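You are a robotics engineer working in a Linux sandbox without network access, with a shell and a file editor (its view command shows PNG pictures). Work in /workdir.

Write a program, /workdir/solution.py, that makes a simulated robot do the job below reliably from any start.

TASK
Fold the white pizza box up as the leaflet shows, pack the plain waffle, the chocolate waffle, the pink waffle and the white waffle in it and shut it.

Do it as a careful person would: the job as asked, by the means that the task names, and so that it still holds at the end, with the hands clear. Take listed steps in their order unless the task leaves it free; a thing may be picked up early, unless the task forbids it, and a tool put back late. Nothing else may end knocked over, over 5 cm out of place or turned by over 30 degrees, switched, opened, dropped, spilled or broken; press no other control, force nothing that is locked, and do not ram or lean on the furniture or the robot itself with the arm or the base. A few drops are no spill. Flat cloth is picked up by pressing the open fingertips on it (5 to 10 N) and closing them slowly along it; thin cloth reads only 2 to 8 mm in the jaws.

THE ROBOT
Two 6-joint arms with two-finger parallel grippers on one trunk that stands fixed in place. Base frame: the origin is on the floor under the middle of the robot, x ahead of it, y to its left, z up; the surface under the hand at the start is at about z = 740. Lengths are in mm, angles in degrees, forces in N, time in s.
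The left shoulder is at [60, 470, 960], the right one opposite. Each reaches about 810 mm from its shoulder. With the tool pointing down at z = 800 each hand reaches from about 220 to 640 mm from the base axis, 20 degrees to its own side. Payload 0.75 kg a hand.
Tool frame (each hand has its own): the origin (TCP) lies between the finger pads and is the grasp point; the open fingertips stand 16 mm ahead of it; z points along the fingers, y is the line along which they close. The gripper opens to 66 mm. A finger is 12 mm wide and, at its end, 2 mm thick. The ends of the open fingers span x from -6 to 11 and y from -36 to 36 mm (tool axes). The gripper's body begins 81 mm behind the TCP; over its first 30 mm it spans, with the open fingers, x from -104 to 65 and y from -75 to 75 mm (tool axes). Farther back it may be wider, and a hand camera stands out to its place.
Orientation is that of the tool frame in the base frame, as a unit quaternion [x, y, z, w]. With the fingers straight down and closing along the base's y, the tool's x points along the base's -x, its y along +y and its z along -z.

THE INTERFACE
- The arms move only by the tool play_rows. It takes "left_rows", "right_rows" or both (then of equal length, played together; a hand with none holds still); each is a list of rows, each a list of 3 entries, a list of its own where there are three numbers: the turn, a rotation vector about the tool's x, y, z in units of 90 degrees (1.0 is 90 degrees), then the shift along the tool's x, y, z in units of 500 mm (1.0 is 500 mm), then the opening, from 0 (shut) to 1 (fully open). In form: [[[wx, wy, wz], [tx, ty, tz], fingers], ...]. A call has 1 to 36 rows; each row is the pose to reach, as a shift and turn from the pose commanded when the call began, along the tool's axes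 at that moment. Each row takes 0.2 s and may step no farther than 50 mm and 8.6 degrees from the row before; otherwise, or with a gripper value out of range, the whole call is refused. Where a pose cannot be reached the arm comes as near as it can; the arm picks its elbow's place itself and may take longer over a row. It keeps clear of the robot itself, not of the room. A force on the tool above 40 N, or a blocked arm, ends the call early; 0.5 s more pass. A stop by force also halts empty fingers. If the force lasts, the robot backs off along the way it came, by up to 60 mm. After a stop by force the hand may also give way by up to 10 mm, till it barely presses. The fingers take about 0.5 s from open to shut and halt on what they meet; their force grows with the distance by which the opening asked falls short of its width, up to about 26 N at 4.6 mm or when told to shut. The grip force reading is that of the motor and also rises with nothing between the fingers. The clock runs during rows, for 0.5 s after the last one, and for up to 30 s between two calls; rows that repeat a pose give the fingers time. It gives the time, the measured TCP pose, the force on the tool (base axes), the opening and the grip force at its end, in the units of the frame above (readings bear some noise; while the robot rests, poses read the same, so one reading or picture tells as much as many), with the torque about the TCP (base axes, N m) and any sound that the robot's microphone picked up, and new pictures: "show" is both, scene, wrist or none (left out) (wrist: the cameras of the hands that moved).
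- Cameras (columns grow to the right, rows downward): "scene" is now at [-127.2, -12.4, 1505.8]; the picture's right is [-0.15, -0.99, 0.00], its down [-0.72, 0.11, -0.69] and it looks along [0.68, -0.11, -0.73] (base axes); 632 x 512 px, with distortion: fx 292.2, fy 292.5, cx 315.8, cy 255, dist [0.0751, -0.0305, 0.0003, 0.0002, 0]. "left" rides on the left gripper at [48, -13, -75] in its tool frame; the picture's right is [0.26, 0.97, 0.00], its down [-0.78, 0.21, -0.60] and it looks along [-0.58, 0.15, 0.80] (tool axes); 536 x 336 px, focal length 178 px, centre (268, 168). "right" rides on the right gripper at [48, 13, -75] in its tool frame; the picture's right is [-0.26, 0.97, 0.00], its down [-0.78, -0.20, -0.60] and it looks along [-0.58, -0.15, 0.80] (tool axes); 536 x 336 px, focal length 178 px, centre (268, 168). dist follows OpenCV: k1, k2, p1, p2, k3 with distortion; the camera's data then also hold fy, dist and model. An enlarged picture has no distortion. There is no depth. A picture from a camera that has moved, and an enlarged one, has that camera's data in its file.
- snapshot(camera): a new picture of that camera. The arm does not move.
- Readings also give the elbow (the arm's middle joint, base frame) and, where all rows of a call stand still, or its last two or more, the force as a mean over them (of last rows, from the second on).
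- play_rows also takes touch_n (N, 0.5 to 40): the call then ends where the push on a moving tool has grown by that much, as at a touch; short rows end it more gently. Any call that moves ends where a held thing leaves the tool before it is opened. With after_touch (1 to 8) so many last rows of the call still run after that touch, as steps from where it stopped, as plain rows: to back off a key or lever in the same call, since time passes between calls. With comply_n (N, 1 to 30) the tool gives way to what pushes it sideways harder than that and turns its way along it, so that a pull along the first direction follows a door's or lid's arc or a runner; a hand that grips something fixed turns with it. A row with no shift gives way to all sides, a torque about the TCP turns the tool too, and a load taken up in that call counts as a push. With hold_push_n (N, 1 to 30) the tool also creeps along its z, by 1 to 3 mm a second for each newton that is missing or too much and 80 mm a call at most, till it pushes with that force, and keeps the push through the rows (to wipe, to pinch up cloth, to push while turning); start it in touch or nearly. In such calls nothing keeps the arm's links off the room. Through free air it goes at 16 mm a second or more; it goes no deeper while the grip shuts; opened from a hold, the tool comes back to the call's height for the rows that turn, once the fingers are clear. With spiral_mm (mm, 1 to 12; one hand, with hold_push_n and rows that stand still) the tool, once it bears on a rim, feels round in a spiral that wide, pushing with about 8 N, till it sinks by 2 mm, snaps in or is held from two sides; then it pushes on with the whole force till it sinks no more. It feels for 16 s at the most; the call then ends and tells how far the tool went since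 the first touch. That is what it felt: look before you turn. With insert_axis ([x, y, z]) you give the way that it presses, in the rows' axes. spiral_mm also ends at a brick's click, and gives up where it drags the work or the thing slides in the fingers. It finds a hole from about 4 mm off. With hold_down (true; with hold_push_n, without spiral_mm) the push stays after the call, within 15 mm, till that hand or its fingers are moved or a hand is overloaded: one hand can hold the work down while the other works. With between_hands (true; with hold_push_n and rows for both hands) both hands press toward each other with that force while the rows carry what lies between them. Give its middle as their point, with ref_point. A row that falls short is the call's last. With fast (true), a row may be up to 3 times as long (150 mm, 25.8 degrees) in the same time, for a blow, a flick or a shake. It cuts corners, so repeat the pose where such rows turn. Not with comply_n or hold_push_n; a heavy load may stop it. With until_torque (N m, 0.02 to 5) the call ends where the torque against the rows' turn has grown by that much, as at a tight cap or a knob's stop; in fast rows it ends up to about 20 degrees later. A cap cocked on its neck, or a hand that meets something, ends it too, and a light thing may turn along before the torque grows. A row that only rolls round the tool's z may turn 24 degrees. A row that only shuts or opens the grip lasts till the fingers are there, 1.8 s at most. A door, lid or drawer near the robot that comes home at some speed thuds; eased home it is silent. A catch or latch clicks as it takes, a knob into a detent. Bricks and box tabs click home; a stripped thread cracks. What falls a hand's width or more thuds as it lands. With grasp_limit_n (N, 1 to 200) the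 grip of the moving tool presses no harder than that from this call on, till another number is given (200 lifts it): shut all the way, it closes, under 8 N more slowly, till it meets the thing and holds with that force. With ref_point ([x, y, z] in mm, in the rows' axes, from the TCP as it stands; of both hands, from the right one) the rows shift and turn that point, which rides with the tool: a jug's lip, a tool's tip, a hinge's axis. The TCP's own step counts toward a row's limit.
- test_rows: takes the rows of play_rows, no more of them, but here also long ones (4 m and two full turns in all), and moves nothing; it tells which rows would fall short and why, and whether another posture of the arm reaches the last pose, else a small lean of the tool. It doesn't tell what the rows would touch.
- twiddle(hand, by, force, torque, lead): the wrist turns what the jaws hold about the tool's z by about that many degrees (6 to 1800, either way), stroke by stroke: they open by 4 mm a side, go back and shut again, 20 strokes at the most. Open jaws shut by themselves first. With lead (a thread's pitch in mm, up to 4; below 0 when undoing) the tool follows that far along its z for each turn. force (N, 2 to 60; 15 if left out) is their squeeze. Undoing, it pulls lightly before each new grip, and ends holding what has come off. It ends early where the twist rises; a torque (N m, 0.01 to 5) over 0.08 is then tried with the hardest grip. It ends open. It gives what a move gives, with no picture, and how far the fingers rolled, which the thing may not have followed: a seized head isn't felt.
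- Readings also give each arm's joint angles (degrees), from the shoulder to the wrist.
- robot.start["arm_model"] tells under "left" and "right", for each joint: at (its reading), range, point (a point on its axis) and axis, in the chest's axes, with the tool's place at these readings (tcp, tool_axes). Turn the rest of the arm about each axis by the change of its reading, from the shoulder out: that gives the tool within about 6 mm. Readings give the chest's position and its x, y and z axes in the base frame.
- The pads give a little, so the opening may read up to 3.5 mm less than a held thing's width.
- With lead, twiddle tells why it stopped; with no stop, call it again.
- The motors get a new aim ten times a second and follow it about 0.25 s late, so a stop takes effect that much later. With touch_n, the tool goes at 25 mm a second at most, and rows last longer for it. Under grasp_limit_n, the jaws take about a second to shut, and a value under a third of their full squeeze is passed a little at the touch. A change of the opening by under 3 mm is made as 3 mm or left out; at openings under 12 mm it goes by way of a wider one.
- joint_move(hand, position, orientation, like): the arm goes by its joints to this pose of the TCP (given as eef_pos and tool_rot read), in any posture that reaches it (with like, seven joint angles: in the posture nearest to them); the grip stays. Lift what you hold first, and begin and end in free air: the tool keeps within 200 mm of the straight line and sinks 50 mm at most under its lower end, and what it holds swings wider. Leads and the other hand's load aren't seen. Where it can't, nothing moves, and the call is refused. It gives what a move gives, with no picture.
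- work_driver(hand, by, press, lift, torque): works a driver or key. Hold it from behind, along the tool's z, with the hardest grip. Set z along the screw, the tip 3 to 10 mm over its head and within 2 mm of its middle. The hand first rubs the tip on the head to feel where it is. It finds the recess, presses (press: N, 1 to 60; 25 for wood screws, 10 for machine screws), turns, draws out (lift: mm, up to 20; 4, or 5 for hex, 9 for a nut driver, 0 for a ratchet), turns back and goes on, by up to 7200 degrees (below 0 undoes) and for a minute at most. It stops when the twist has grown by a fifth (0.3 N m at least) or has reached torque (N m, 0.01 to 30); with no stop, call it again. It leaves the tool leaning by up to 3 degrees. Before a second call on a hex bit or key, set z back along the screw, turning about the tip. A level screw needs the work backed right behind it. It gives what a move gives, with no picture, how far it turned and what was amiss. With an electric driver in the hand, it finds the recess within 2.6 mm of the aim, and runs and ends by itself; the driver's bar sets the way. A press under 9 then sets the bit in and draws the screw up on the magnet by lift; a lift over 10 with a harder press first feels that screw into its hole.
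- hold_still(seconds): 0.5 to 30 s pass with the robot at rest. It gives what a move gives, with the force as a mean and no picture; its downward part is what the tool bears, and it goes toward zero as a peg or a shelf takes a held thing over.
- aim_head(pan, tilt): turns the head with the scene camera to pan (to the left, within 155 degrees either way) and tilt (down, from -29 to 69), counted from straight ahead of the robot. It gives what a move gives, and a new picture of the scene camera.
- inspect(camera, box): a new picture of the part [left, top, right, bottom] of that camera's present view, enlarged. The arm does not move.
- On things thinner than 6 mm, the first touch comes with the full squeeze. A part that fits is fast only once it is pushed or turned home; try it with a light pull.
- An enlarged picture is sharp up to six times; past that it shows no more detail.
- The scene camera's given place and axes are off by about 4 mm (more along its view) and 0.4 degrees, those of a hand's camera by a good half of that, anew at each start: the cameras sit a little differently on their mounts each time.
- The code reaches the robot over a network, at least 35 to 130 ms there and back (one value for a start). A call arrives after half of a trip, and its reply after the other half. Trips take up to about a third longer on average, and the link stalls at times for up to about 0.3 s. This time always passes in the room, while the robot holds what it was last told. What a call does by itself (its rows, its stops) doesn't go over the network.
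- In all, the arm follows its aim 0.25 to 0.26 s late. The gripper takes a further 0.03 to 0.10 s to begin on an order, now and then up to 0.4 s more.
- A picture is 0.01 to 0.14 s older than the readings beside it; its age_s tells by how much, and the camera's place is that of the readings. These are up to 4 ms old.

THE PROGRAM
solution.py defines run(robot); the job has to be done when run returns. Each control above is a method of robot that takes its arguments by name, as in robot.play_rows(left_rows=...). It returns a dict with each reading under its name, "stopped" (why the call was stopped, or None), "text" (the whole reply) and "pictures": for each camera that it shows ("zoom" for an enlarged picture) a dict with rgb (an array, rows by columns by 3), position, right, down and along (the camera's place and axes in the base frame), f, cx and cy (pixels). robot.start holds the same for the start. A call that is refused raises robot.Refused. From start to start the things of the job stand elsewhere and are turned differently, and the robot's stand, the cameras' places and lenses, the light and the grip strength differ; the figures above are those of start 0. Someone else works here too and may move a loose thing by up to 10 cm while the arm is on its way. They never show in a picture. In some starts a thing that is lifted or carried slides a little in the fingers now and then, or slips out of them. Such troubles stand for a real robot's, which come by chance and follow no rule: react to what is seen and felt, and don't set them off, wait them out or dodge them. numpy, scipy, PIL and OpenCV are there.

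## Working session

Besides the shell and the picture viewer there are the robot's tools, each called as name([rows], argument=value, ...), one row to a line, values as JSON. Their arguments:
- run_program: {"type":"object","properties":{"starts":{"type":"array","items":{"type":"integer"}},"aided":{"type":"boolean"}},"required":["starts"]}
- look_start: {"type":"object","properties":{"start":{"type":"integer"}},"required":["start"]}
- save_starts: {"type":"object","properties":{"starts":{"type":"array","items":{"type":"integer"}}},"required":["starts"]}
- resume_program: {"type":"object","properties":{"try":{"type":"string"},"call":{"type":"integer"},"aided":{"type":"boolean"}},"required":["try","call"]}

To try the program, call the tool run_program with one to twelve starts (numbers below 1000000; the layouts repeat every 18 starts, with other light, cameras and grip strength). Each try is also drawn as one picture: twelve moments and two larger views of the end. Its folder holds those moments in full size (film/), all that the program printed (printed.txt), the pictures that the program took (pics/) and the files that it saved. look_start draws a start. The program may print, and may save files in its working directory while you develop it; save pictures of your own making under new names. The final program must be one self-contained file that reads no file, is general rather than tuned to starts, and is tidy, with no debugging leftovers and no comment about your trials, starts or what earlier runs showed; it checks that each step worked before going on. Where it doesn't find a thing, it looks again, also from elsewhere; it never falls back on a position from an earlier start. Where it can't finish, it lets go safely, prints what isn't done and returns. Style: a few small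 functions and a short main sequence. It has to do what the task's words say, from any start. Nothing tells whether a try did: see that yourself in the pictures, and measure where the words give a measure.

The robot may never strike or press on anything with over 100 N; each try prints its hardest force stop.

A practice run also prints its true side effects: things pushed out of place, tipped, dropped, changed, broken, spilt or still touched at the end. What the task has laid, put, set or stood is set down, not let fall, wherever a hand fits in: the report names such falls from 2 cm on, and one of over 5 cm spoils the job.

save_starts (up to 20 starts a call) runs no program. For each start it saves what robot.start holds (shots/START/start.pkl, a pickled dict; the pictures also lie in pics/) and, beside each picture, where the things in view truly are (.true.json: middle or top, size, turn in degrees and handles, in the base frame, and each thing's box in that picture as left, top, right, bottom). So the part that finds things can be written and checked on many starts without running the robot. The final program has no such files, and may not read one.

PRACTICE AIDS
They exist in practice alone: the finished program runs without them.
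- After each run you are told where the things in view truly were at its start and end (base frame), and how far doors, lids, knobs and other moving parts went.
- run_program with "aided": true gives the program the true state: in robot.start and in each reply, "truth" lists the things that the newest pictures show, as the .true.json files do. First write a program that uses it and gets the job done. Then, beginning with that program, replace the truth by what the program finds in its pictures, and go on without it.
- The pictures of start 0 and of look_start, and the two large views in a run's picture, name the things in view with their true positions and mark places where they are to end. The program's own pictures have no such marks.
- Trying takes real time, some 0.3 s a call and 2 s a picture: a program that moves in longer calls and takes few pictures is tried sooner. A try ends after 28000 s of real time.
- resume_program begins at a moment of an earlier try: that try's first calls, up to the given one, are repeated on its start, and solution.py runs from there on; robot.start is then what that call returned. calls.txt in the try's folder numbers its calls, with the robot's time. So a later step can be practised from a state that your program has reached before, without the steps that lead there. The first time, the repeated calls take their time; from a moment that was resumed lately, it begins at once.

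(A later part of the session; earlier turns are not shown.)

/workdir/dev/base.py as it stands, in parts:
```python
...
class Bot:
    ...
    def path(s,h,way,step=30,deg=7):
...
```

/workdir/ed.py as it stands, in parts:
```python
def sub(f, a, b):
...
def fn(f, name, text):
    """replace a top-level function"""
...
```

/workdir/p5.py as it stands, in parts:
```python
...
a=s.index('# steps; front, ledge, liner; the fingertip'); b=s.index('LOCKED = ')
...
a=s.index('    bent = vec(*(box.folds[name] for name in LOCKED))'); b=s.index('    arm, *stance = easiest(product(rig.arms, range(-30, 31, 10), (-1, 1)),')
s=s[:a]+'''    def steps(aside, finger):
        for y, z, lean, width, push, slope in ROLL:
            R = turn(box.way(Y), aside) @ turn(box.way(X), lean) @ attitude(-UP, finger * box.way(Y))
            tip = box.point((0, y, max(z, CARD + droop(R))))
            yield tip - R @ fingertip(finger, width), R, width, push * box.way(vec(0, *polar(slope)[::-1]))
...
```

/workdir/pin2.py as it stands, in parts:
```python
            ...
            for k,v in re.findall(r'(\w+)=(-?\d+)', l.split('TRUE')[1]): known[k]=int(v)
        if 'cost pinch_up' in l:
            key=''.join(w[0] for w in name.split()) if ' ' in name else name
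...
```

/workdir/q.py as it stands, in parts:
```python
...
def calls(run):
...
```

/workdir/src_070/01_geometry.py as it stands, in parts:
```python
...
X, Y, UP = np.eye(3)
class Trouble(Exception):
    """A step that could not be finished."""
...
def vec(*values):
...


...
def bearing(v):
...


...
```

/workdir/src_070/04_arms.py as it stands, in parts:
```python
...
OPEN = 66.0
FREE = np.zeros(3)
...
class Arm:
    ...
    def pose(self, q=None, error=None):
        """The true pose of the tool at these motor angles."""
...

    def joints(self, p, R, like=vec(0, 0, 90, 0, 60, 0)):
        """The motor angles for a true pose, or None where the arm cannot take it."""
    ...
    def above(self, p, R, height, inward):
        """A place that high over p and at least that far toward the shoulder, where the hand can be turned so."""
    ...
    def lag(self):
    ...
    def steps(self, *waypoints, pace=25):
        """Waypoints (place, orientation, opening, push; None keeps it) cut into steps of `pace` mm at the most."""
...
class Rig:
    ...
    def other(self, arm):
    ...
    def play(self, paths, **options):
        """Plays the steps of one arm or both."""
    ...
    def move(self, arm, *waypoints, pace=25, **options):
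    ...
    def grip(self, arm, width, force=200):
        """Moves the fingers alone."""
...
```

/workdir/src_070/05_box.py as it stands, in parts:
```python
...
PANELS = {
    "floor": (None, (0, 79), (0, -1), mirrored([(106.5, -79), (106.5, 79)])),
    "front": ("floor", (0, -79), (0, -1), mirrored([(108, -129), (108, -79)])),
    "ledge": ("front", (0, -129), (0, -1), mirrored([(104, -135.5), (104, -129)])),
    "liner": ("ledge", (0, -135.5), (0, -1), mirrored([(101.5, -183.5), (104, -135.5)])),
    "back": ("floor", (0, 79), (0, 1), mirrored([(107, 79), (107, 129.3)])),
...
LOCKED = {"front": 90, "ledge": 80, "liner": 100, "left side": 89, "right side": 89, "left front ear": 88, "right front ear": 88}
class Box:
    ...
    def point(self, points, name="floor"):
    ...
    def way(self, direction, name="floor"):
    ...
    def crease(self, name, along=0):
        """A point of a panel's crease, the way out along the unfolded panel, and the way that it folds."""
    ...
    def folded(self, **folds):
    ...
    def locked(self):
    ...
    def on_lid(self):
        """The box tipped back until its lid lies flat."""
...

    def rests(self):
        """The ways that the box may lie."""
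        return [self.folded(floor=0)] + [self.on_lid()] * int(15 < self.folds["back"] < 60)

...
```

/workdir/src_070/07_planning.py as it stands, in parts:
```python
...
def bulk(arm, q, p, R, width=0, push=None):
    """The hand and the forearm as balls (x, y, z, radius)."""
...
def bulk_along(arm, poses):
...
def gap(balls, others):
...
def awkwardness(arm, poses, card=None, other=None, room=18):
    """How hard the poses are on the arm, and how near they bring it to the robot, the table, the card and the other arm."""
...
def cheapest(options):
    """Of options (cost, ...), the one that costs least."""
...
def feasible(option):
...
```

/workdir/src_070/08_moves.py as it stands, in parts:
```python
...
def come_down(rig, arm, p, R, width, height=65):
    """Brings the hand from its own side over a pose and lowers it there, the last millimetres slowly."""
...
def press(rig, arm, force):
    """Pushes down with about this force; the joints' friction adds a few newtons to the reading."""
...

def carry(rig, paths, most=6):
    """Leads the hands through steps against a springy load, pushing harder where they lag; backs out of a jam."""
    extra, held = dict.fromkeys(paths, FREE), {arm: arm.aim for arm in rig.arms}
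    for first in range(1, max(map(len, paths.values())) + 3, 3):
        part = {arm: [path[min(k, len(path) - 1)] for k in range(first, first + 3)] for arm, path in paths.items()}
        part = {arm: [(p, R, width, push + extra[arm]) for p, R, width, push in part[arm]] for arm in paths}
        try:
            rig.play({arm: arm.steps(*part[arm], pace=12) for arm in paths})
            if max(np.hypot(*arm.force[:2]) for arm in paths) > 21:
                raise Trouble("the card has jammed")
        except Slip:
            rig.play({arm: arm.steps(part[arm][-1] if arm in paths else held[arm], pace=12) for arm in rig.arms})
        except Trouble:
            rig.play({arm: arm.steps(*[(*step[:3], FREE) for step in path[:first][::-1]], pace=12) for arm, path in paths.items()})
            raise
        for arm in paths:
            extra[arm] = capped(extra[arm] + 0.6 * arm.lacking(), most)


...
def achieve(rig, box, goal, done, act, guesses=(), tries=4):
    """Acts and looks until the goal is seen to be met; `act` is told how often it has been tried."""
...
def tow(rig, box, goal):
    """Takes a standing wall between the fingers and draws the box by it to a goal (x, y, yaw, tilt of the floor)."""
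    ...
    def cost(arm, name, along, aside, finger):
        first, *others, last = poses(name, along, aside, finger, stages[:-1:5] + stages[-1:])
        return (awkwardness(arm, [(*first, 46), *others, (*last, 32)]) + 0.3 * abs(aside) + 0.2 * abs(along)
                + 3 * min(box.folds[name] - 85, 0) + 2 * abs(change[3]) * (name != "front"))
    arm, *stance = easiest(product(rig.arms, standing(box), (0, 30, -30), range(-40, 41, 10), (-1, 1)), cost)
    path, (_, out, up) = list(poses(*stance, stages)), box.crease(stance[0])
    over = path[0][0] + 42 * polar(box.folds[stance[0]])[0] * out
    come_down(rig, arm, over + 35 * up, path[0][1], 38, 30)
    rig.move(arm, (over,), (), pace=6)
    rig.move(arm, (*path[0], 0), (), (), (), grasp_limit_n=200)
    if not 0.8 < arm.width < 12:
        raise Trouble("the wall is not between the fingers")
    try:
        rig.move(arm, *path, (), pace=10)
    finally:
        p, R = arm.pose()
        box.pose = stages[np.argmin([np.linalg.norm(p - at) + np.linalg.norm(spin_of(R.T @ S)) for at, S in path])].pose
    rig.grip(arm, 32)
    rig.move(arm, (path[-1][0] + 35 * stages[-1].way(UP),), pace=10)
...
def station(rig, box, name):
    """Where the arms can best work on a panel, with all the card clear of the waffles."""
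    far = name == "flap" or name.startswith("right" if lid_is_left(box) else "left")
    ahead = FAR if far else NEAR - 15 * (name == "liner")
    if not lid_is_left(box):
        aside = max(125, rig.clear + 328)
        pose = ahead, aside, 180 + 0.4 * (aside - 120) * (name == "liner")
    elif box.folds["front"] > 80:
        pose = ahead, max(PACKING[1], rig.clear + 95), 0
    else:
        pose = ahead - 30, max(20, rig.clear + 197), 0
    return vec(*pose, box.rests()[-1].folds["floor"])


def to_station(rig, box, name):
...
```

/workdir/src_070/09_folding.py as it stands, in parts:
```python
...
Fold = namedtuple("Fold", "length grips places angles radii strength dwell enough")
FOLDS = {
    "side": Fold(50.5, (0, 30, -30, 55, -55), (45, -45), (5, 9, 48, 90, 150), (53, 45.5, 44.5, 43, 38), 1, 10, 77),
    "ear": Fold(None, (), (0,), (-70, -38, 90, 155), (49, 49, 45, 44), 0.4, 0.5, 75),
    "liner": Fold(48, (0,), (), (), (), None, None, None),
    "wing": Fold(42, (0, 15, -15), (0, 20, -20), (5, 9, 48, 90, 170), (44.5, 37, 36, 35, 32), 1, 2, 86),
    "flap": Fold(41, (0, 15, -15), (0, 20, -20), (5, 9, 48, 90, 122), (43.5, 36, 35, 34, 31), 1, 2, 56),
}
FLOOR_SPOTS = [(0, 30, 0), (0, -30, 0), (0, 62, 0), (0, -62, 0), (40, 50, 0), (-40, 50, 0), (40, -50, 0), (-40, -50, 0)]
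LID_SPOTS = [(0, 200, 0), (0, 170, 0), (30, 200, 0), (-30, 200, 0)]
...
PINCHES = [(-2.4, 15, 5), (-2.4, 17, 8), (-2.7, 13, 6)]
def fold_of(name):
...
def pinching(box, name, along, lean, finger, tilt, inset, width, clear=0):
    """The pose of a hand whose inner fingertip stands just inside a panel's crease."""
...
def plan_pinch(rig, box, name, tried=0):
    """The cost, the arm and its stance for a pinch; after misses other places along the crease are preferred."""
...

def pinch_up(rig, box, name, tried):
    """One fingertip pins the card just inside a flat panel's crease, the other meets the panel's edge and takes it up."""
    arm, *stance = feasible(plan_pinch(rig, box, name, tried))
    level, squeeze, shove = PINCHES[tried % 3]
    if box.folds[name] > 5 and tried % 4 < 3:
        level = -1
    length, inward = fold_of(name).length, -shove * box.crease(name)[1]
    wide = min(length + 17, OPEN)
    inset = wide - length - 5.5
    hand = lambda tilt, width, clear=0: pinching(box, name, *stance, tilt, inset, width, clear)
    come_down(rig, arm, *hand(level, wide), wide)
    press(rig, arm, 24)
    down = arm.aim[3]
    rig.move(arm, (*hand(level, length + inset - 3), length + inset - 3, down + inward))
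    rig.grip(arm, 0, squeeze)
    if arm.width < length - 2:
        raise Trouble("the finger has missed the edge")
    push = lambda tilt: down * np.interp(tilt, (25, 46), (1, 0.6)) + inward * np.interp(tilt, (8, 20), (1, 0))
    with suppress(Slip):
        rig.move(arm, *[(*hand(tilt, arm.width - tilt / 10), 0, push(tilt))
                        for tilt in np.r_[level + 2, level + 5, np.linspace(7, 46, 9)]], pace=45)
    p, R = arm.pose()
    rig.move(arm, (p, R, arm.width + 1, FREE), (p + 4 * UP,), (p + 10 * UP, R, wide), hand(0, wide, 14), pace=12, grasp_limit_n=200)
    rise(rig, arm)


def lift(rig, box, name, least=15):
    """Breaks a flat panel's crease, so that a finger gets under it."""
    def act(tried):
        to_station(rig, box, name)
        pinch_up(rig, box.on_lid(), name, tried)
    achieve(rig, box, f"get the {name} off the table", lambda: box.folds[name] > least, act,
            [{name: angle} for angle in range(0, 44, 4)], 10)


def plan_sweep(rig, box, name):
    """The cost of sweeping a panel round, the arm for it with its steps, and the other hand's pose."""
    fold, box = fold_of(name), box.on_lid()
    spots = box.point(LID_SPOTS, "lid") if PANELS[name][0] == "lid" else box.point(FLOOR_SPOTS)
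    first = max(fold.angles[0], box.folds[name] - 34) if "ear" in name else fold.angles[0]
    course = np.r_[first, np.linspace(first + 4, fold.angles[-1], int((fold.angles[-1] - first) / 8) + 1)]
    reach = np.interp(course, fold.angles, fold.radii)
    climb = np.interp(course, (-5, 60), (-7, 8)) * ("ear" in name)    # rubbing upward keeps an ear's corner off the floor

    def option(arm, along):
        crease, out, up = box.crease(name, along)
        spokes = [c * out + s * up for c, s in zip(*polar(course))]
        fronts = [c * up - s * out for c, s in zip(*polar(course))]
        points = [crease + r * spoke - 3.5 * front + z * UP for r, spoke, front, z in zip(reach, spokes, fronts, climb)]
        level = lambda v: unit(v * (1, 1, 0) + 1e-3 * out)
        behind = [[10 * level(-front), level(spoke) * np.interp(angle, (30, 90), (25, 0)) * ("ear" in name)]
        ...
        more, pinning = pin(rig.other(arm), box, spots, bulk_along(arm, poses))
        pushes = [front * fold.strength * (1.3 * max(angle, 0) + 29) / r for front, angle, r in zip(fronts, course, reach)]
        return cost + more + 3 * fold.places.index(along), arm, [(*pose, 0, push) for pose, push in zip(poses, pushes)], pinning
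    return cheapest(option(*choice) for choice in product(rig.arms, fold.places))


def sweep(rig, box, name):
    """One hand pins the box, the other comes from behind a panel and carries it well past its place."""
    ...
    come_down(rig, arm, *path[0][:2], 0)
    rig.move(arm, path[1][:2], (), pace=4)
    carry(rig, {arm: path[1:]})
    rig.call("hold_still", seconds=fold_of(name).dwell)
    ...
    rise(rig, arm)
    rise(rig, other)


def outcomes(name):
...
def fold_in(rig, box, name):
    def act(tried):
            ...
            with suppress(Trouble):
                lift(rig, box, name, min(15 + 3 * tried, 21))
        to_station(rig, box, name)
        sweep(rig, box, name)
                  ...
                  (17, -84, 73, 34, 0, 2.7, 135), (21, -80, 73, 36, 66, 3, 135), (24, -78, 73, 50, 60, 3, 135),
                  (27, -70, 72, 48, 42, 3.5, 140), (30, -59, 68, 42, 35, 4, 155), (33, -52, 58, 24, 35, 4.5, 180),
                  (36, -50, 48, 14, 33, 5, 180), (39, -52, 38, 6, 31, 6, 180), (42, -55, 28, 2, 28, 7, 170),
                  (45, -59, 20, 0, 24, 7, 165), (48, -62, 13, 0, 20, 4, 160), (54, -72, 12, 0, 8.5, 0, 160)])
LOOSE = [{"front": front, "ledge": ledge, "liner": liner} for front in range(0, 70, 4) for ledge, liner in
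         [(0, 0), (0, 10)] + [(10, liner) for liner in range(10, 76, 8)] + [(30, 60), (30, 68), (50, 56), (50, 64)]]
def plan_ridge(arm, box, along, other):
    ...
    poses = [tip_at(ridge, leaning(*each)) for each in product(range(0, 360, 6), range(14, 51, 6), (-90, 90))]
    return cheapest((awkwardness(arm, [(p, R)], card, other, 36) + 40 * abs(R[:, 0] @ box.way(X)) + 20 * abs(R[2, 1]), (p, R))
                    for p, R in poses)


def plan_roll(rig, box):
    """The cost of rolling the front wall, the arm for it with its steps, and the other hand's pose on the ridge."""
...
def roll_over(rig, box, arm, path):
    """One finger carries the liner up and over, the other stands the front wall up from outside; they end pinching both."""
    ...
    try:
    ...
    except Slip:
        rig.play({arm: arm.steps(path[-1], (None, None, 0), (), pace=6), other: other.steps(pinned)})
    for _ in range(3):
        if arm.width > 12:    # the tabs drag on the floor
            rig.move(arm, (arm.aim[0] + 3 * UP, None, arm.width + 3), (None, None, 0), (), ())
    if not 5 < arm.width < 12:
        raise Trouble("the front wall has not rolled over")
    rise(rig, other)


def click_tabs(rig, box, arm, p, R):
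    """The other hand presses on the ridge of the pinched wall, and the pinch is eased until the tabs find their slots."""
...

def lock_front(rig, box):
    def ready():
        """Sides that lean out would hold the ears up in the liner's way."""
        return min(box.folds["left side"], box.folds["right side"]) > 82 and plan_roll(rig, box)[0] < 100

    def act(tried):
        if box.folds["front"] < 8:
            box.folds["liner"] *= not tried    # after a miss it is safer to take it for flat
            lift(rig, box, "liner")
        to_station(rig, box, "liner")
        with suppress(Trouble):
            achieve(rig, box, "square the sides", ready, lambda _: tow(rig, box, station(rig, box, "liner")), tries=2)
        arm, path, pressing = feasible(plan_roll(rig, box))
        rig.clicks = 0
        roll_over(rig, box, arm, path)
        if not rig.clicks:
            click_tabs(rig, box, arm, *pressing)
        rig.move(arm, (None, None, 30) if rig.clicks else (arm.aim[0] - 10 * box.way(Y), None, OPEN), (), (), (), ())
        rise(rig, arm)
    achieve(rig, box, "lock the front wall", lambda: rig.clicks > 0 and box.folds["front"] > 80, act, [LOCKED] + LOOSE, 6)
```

```bash
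cd /workdir && cat > gaps.py <<'E'
# gaps.py runs: smallest sphere-model gap between the two arms at the end of each call, by routine
import sys, collections
from q import *
for run in sys.argv[1:]:
    worst={}
    for k,c,who,A,r,b in calls(run):
        if c not in ('play_rows','joint_move'): continue
        B=[bulk(a,a.q,*a.pose(),a.width) for a in A.values()]
        g=gap(*B); key='<'.join(who)
        if g<30 and g<worst.get(key,(99,))[0]: worst[key]=(round(g),k)
    print(run, sorted(worst.items(),key=lambda kv:kv[1])[:6])
E
python3 gaps.py $(ls runs | grep ^070_) | cut -c1-260
cat > t5.py <<'E'
import sys
from q import *
class R_: pass
for run in sys.argv[1:]:
    for k,c,who,A,r,b in calls(run):
        if who[:2]==['carry','roll_over']:
            rig=R_(); rig.arms=A['left'],A['right']; rig.other=lambda a:A['left' if a.name=='right' else 'right']
            cost,arm,path,(p,R)=plan_roll(rig,b); o=rig.other(arm); B=bulk_along(arm,path[-1:])
            G=lambda p:round(gap(bulk(o,o.joints(p,R),p,R),B))
            print(run,round(cost),arm.name,'lean',round(np.degrees(np.arccos(-R[2,2]))),'toward',round(bearing(R[:,2])),'mount',round(bearing(-path[-1][1][:,0])),'up',[G(p+h*UP) for h in (0,25,50,75)],'in',[G(o.above(p,R,h,i)) for h,i in((50,30),(75,30),(105,60),(115,50))],'axis',[G(p-h*R[:,2]) for h in (30,60,90,120)]); break
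E
python3 t5.py $(ls runs | grep ^070_)
```

```text
070_start52 []
070_start53 []
070_start54 []
070_start55 [('let_go<let_go', (14, 424)), ('rise<let_go', (21, 422)), ('rise<click_tabs', (24, 417)), ('click_tabs<act', (26, 415))]
070_start56 []
070_start57 []
070_start58 []
070_start59 []
070_start60 []
070_start62 []
070_start64 []
070_start68 []
070_start52 57 left lean 44 toward 54 mount 2 up [50, 50, 57, 51] in [77, 74, 100, 91] axis [69, 91, 112, 130]
070_start53 63 left lean 44 toward 54 mount 2 up [50, 51, 57, 51] in [77, 75, 100, 92] axis [69, 91, 112, 131]
070_start54 56 left lean 44 toward 54 mount 5 up [52, 52, 58, 54] in [79, 79, 104, 97] axis [70, 93, 116, 134]
070_start55 16 right lean 20 toward -6 mount 3 up [35, 23, 12, 9] in [34, 31, 49, 41] axis [29, 29, 36, 37]
070_start56 59 left lean 44 toward 54 mount 4 up [51, 51, 58, 53] in [78, 77, 102, 94] axis [70, 92, 114, 132]
070_start57 64 left lean 50 toward 54 mount 4 up [57, 55, 60, 66] in [81, 89, 115, 107] axis [76, 99, 125, 151]
070_start58 53 left lean 44 toward 54 mount 3 up [51, 51, 57, 52] in [77, 76, 102, 94] axis [69, 92, 113, 132]
070_start59 58 left lean 44 toward 54 mount 2 up [50, 50, 56, 50] in [77, 74, 99, 91] axis [69, 91, 111, 129]
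070_start60 61 left lean 44 toward 54 mount 1 up [50, 50, 56, 51] in [76, 75, 101, 93] axis [69, 91, 113, 131]
070_start62 51 left lean 44 toward 54 mount 1 up [50, 50, 56, 50] in [76, 74, 99, 92] axis [69, 91, 111, 130]
070_start64 60 left lean 44 toward 54 mount 2 up [50, 50, 56, 50] in [77, 74, 99, 91] axis [69, 91, 111, 129]
070_start68 51 left lean 44 toward 54 mount 3 up [51, 51, 56, 50] in [78, 75, 101, 92] axis [69, 92, 112, 130]
```

```bash
cd /workdir && cat > t6.py <<'E'
from q import *
for run,kk in (('070_start59',425),('070_start56',368)):
  for k,c,who,A,r,b in calls(run):
    if k==kk:
        a=A['right']; p,R,*_=a.aim; print(run,who,'aim',p,a.aim[3], 'L',A['left'].q, r.get('left_elbow'), r.get('right_elbow'))
        for P in (p,p+5*UP,a.above(p,R,65,0),a.above(p,R,105,50)): print(P,a.joints(P,R), gap(bulk(a,a.joints(P,R),P,R),bulk(A['left'],A['left'].q,*A['left'].pose())))
        print(r['stopped'])
E
python3 t6.py; ls runs/070_start59/film | head -20; grep -n "^42[3-6] \|^ *48[0-9]" runs/070_start59/calls.txt | cut -c1-200 | head
```

```text
070_start59 ['rise', 'click_tabs'] aim [329.9 185.5 817.1] [0. 0. 0.] L [35.7 37.8 91.1 -0.6 50.9 38.1] [248.2, 335.0, 1159.9] [155.0, -200.0, 1067.8]
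[329.9 185.5 817.1] [ 70.5  59.5  50.1 -21.9  29.1 124.1] 49.19936603530944
[329.9 185.5 822.1] [ 70.5  59.   50.  -21.5  29.5 123.7] 49.00237075587252
[329.9 185.5 882.1] [ 70.5  54.2  47.7 -17.5  36.2 118.9] 50.04124619559646
[318.  137.  922.1] [ 70.1  39.1  68.2 -20.   30.9 121.8] 90.7800447181859
stopped in row 8 (right hand): the force on the tool passed its limit at 40 N (the readings are from after the stop); the commanded pose is now the measured one
070_start56 ['rise', 'click_tabs'] aim [325.8 189.9 817.1] [0. 0. 0.] L [34.6 36.3 92.1 -0.5 50.5 40.1] [246.0, 342.0, 1166.2] [141.1, -247.1, 1154.0]
[325.8 189.9 817.1] [ 70.7  60.   48.  -20.7  29.8 119.3] 52.63014958952306
[325.8 189.9 822.1] [ 70.7  59.6  48.  -20.3  30.3 118.9] 52.0642312484205
[325.8 189.9 882.1] [ 70.7  54.9  45.4 -16.7  37.1 114.5] 54.948935400460556
[314.  141.3 922.1] [ 70.2  39.4  66.9 -19.1  31.2 117.2] 93.69149765060322
None
00_0s.png
01_37s.png
02_104s.png
03_155s.png
04_256s.png
05_357s.png
06_551s.png
07_758s.png
08_936s.png
09_1098s.png
10_1361s.png
11_1517s.png
423:423 803.0 s play_rows
424:424 805.0 s play_rows
425:425 807.2 s play_rows
426:426 808.0 s play_rows
480:480 912.3 s play_rows
481:481 918.1 s play_rows
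482:482 922.0 s play_rows
483:483 925.4 s play_rows
484:484 928.0 s play_rows
485:485 930.0 s joint_move
```

```bash
cd /workdir && cat > /tmp/e.py <<'E'
from ed import *
# ---- moves
fn('08','rise','''
def rise(rig, arm, least=65):
    p, R, *_ = arm.aim
    height = max(least, rig.ceiling - p[2])
    rig.move(arm, (None, None, None, FREE), (p + 5 * UP,), (arm.above(p, R, least, 0),), (arm.above(p, R, height, 0),),
             (arm.above(p, R, height + 45, 55),), pace=14)
''')
sub('08','''def carry(rig, paths, most=6):''','''def regain(rig, waypoints):
    """A slip stops both arms; takes them on to where they were to be."""
    for _ in range(6):
        with suppress(Slip):
            return rig.play({arm: arm.steps(*each, pace=8) for arm, each in waypoints.items()})
    raise Trouble("the card keeps slipping")


def carry(rig, paths, most=6):''')
sub('08','''            rig.play({arm: arm.steps(part[arm][-1] if arm in paths else held[arm], pace=12) for arm in rig.arms})
''','''            regain(rig, {arm: part[arm][-1:] if arm in paths else [held[arm]] for arm in rig.arms})
''')
sub('08','''                + 3 * min(box.folds[name] - 85, 0) + 2 * abs(change[3]) * (name != "front"))''',
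'''                + 3 * min(box.folds[name] - 85, 0) + (20 if name == "front" else 2 * abs(change[3])))''')
sub('08','''    rig.move(arm, (*path[0], 0), (), (), (), grasp_limit_n=200)
''','''    rig.move(arm, (*path[0], 0), (), (), (), (), (), grasp_limit_n=14 if stance[0] == "front" else 200)
''')
sub('08','''    return vec(*pose, box.rests()[-1].folds["floor"])''','''    return vec(*pose, box.rests()[-1].folds["floor"] * (PANELS[name][0] == "lid"))''')
# ---- folding
sub('09','''    "side": Fold(50.5, (0, 30, -30, 55, -55), (45, -45), (5, 9, 48, 90, 150), (53, 45.5, 44.5, 43, 38), 1, 10, 77),''',
'''    "side": Fold(50.5, (0, 30, -30, 55, -55), (45, -45), (5, 9, 48, 90, 150), (59, 46, 42, 41, 38), 1, 10, 77),''')
sub('09','''    "liner": Fold(48,''','''    "front": Fold(55, (), (0, 30, -30), (5, 9, 48, 86), (72, 48, 44, 42), 1.4, 3, None),
    "liner": Fold(48,''')
sub('09','(44.5, 37, 36, 35, 32)','(51, 37, 33, 32, 32)')
sub('09','(43.5, 36, 35, 34, 31)','(50, 36, 32, 32, 31)')
fn('09','pinch_up','''
def pinch_up(rig, box, name, tried):
    """One fingertip pins the card just inside a flat panel's crease, the other meets the panel's edge and takes it up.

    Tells whether the edge stayed on the finger to the end.
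    """
    arm, *stance = feasible(plan_pinch(rig, box, name, tried))
    level, squeeze, shove = PINCHES[tried % 3]
    if box.folds[name] > 5 and tried % 4 < 3:
        level = -1
    length, inward = fold_of(name).length, -shove * box.crease(name)[1]
    wide = min(length + 17, OPEN)
    inset = wide - length - 5.5
    hand = lambda tilt, width, clear=0: pinching(box, name, *stance, tilt, inset, width, clear)
    come_down(rig, arm, *hand(level, wide), wide)
    press(rig, arm, 24)
    down = arm.aim[3]
    rig.move(arm, (*hand(level, length + inset - 3), length + inset - 3, down + inward))
    rig.grip(arm, 0, squeeze)
    if arm.width < length - 2:
        raise Trouble("the finger has missed the edge")
    push = lambda tilt: down * np.interp(tilt, (25, 46), (1, 0.6)) + inward * np.interp(tilt, (8, 20), (1, 0))
    tilts = np.r_[level + 2, level + 5, np.linspace(7, np.clip(51 - box.folds[name], 36, 46), 9)]
    with suppress(Slip):
        rig.move(arm, *[(*hand(tilt, arm.width - tilt / 10), 0, push(tilt)) for tilt in tilts], pace=45)
    (p, R), held = arm.pose(), length - 9 < arm.width < length + 5
    rig.move(arm, (p, R, arm.width + 1, FREE), (p + 4 * UP,), (p + 10 * UP, R, wide), hand(0, wide, 14), pace=12, grasp_limit_n=200)
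    rise(rig, arm)
    return held
''')
fn('09','lift','''
def lift(rig, box, name, least=15):
    """Breaks a flat panel's crease, so that a finger gets under it."""
    held = []

    def act(tried):
        to_station(rig, box, name)
        held.append(pinch_up(rig, box.on_lid() if PANELS[name][0] == "lid" else box, name, tried))
    achieve(rig, box, f"get the {name} off the table", lambda: box.folds[name] > (6 if any(held) else least), act,
            [{name: angle} for angle in range(0, 44, 4)], 10)
''')
sub('09','''    fold, box = fold_of(name), box.on_lid()
    spots = box.point(LID_SPOTS, "lid") if PANELS[name][0] == "lid" else box.point(FLOOR_SPOTS)
''','''    fold, box = fold_of(name), box.for_work_on(name)
    spots = box.point(LID_SPOTS, "lid") if PANELS[name][0] == "lid" else box.point(FLOOR_SPOTS)
''')
sub('09','box.on_lid() if PANELS[name][0] == "lid" else box, name','box.for_work_on(name), name')
sub('05','''    def rests(self):''','''    def for_work_on(self, name):
        """The box as it lies when it is pressed down beside a panel."""
        return self.on_lid() if PANELS[name][0] == "lid" else self.folded(floor=0)

    def rests(self):''')
sub('09','''* ("ear" in name)    # rubbing upward keeps an ear's corner off the floor
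''','''* ("ear" in name)    # rubbing upward keeps an ear's corner off the floor
    shove = np.interp(course, (5, 9, 45, 85), (0, 5, 5, 0)) * ("ear" not in name)    # keeps the edge from sliding down the finger
''')
sub('09','''        pushes = [front * fold.strength * (1.3 * max(angle, 0) + 29) / r for front, angle, r in zip(fronts, course, reach)]
''','''        pushes = np.array(fronts) * (fold.strength * (1.3 * np.maximum(course, 0) + 29) / reach)[:, None] - np.outer(shove, out)
''')
sub('09','''    rig.move(arm, path[1][:2], (), pace=4)
''','''    rig.move(arm, path[1], (), pace=4)
''')
sub('09','''                lift(rig, box, name, min(15 + 3 * tried, 21))
''','''                lift(rig, box, name, 13 + 3 * tried)
''')
sub('09','''                  (27, -70, 72, 48, 42, 3.5, 140), (30, -59, 68, 42, 35, 4, 155), (33, -52, 58, 24, 35, 4.5, 180),
                  (36, -50, 48, 14, 33, 5, 180), (39, -52, 38, 6, 31, 6, 180), (42, -55, 28, 2, 28, 7, 170),
''','''                  (27, -70, 72, 48, 44, 3.5, 140), (30, -59, 68, 43, 40, 4.5, 160), (33, -52, 58, 31, 40, 6, 180),
                  (36, -50, 48, 20, 37, 6.5, 185), (39, -52, 38, 10, 33, 6.5, 185), (42, -55, 28, 3, 29, 7, 175),
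''')
sub('09','''    return cheapest((awkwardness(arm, [(p, R)], card, other, 36) + 40''','''    return cheapest((awkwardness(arm, [(p, R), (p + 45 * UP, R)], card, other, 36) + 40''')
sub('09','''        rig.play({arm: arm.steps(path[-1], (None, None, 0), (), pace=6), other: other.steps(pinned)})
    for _ in range(3):
        if arm.width > 12:    # the tabs drag on the floor
            rig.move(arm, (arm.aim[0] + 3 * UP, None, arm.width + 3), (None, None, 0), (), ())
    if not 5 < arm.width < 12:
''','''        regain(rig, {arm: [path[-1], (None, None, 0), ()], other: [pinned]})
    for _ in range(9):
        if arm.width > 11:    # the liner rubs on the ears, and gives a little with each new grip
            eased = arm.aim[0] + 3 * UP * (arm.lag()[2] < -1)
            regain(rig, {arm: [(eased, None, arm.width + 3), (None, None, 0), (), (), ()], other: [pinned]})
    if not 5 < arm.width < 12.5:
''')
sub('09','''            break
    rise(rig, other)
''','''            break
    rise(rig, other, 30)
''')
fn('09','lock_front','''
def lock_front(rig, box):
    def ready():
        """Sides that lean out would hold the ears up in the liner's way."""
        return min(box.folds["left side"], box.folds["right side"]) > 82 and plan_roll(rig, box.folded(floor=0))[0] < 100

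    def act(tried):
        rig.clicks, curl = 0, box.folds["front"] + box.folds["ledge"] + box.folds["liner"]
        if curl > 95 and box.folds["front"] < 30:
            return sweep(rig, box, "front")
        if curl < 55 and box.folds["front"] < 8:
            box.folds |= {"ledge": 0, "liner": 0}    # the liner's slope is hard to see, so only a pinch that holds counts
            lift(rig, box, "liner", 90)
        to_station(rig, box, "liner")
        with suppress(Trouble):
            achieve(rig, box, "square the sides", ready, lambda _: tow(rig, box, station(rig, box, "liner")), tries=2)
        flat = box.folded(floor=0)
        arm, path, pressing = feasible(plan_roll(rig, flat))
        roll_over(rig, flat, arm, path)
        if not rig.clicks:
            click_tabs(rig, flat, arm, *pressing)
        rig.move(arm, (None, None, 30) if rig.clicks else (arm.aim[0] - 10 * flat.way(Y), None, OPEN), (), (), (), ())
        rise(rig, arm)
    achieve(rig, box, "lock the front wall", lambda: rig.clicks > 0 and box.locked(), act, [LOCKED] + LOOSE, 7)
''')
E
python3 /tmp/e.py && grep -n "LOOSE" src/*.py
```

```text
src/09_folding.py:153:LOOSE = [{"front": front, "ledge": ledge, "liner": liner} for front in range(0, 70, 4) for ledge, liner in
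src/09_folding.py:251:    achieve(rig, box, "lock the front wall", lambda: rig.clicks > 0 and box.locked(), act, [LOCKED] + LOOSE, 7)
```

```bash
cd /workdir; ls; wc -l src/*
```

```text
__pycache__
build.sh
cal1.py
cal2.py
calfit.py
cl_an.py
dev
dry.py
dry2.py
ed.py
ff.py
gaps.py
idfit.py
kfit.py
lay.py
lib.py
lookpic.py
looks.py
mk.sh
mont.py
ov.py
p1.py
p2.py
p3.py
p4.py
p5.py
pics
pin2.py
pin_an.py
pnp.py
q.py
rect.py
roll2.py
roll_an.py
runs
shots
solution.py
src
src_054
src_055
src_057
src_059
src_068
src_070
st.py
start0
sw2.py
sw3.py
sw_an.py
t1.py
t2.py
t3.py
t4.py
t5.py
t6.py
tr.sh
wz.py
   85 src/01_geometry.py
   66 src/02_cameras.py
   65 src/03_blank.py
  252 src/04_arms.py
  232 src/05_box.py
  121 src/06_measuring.py
   90 src/07_planning.py
  158 src/08_moves.py
  251 src/09_folding.py
   94 src/10_lid.py
  149 src/11_waffles.py
   50 src/12_main.py
 1613 total
```

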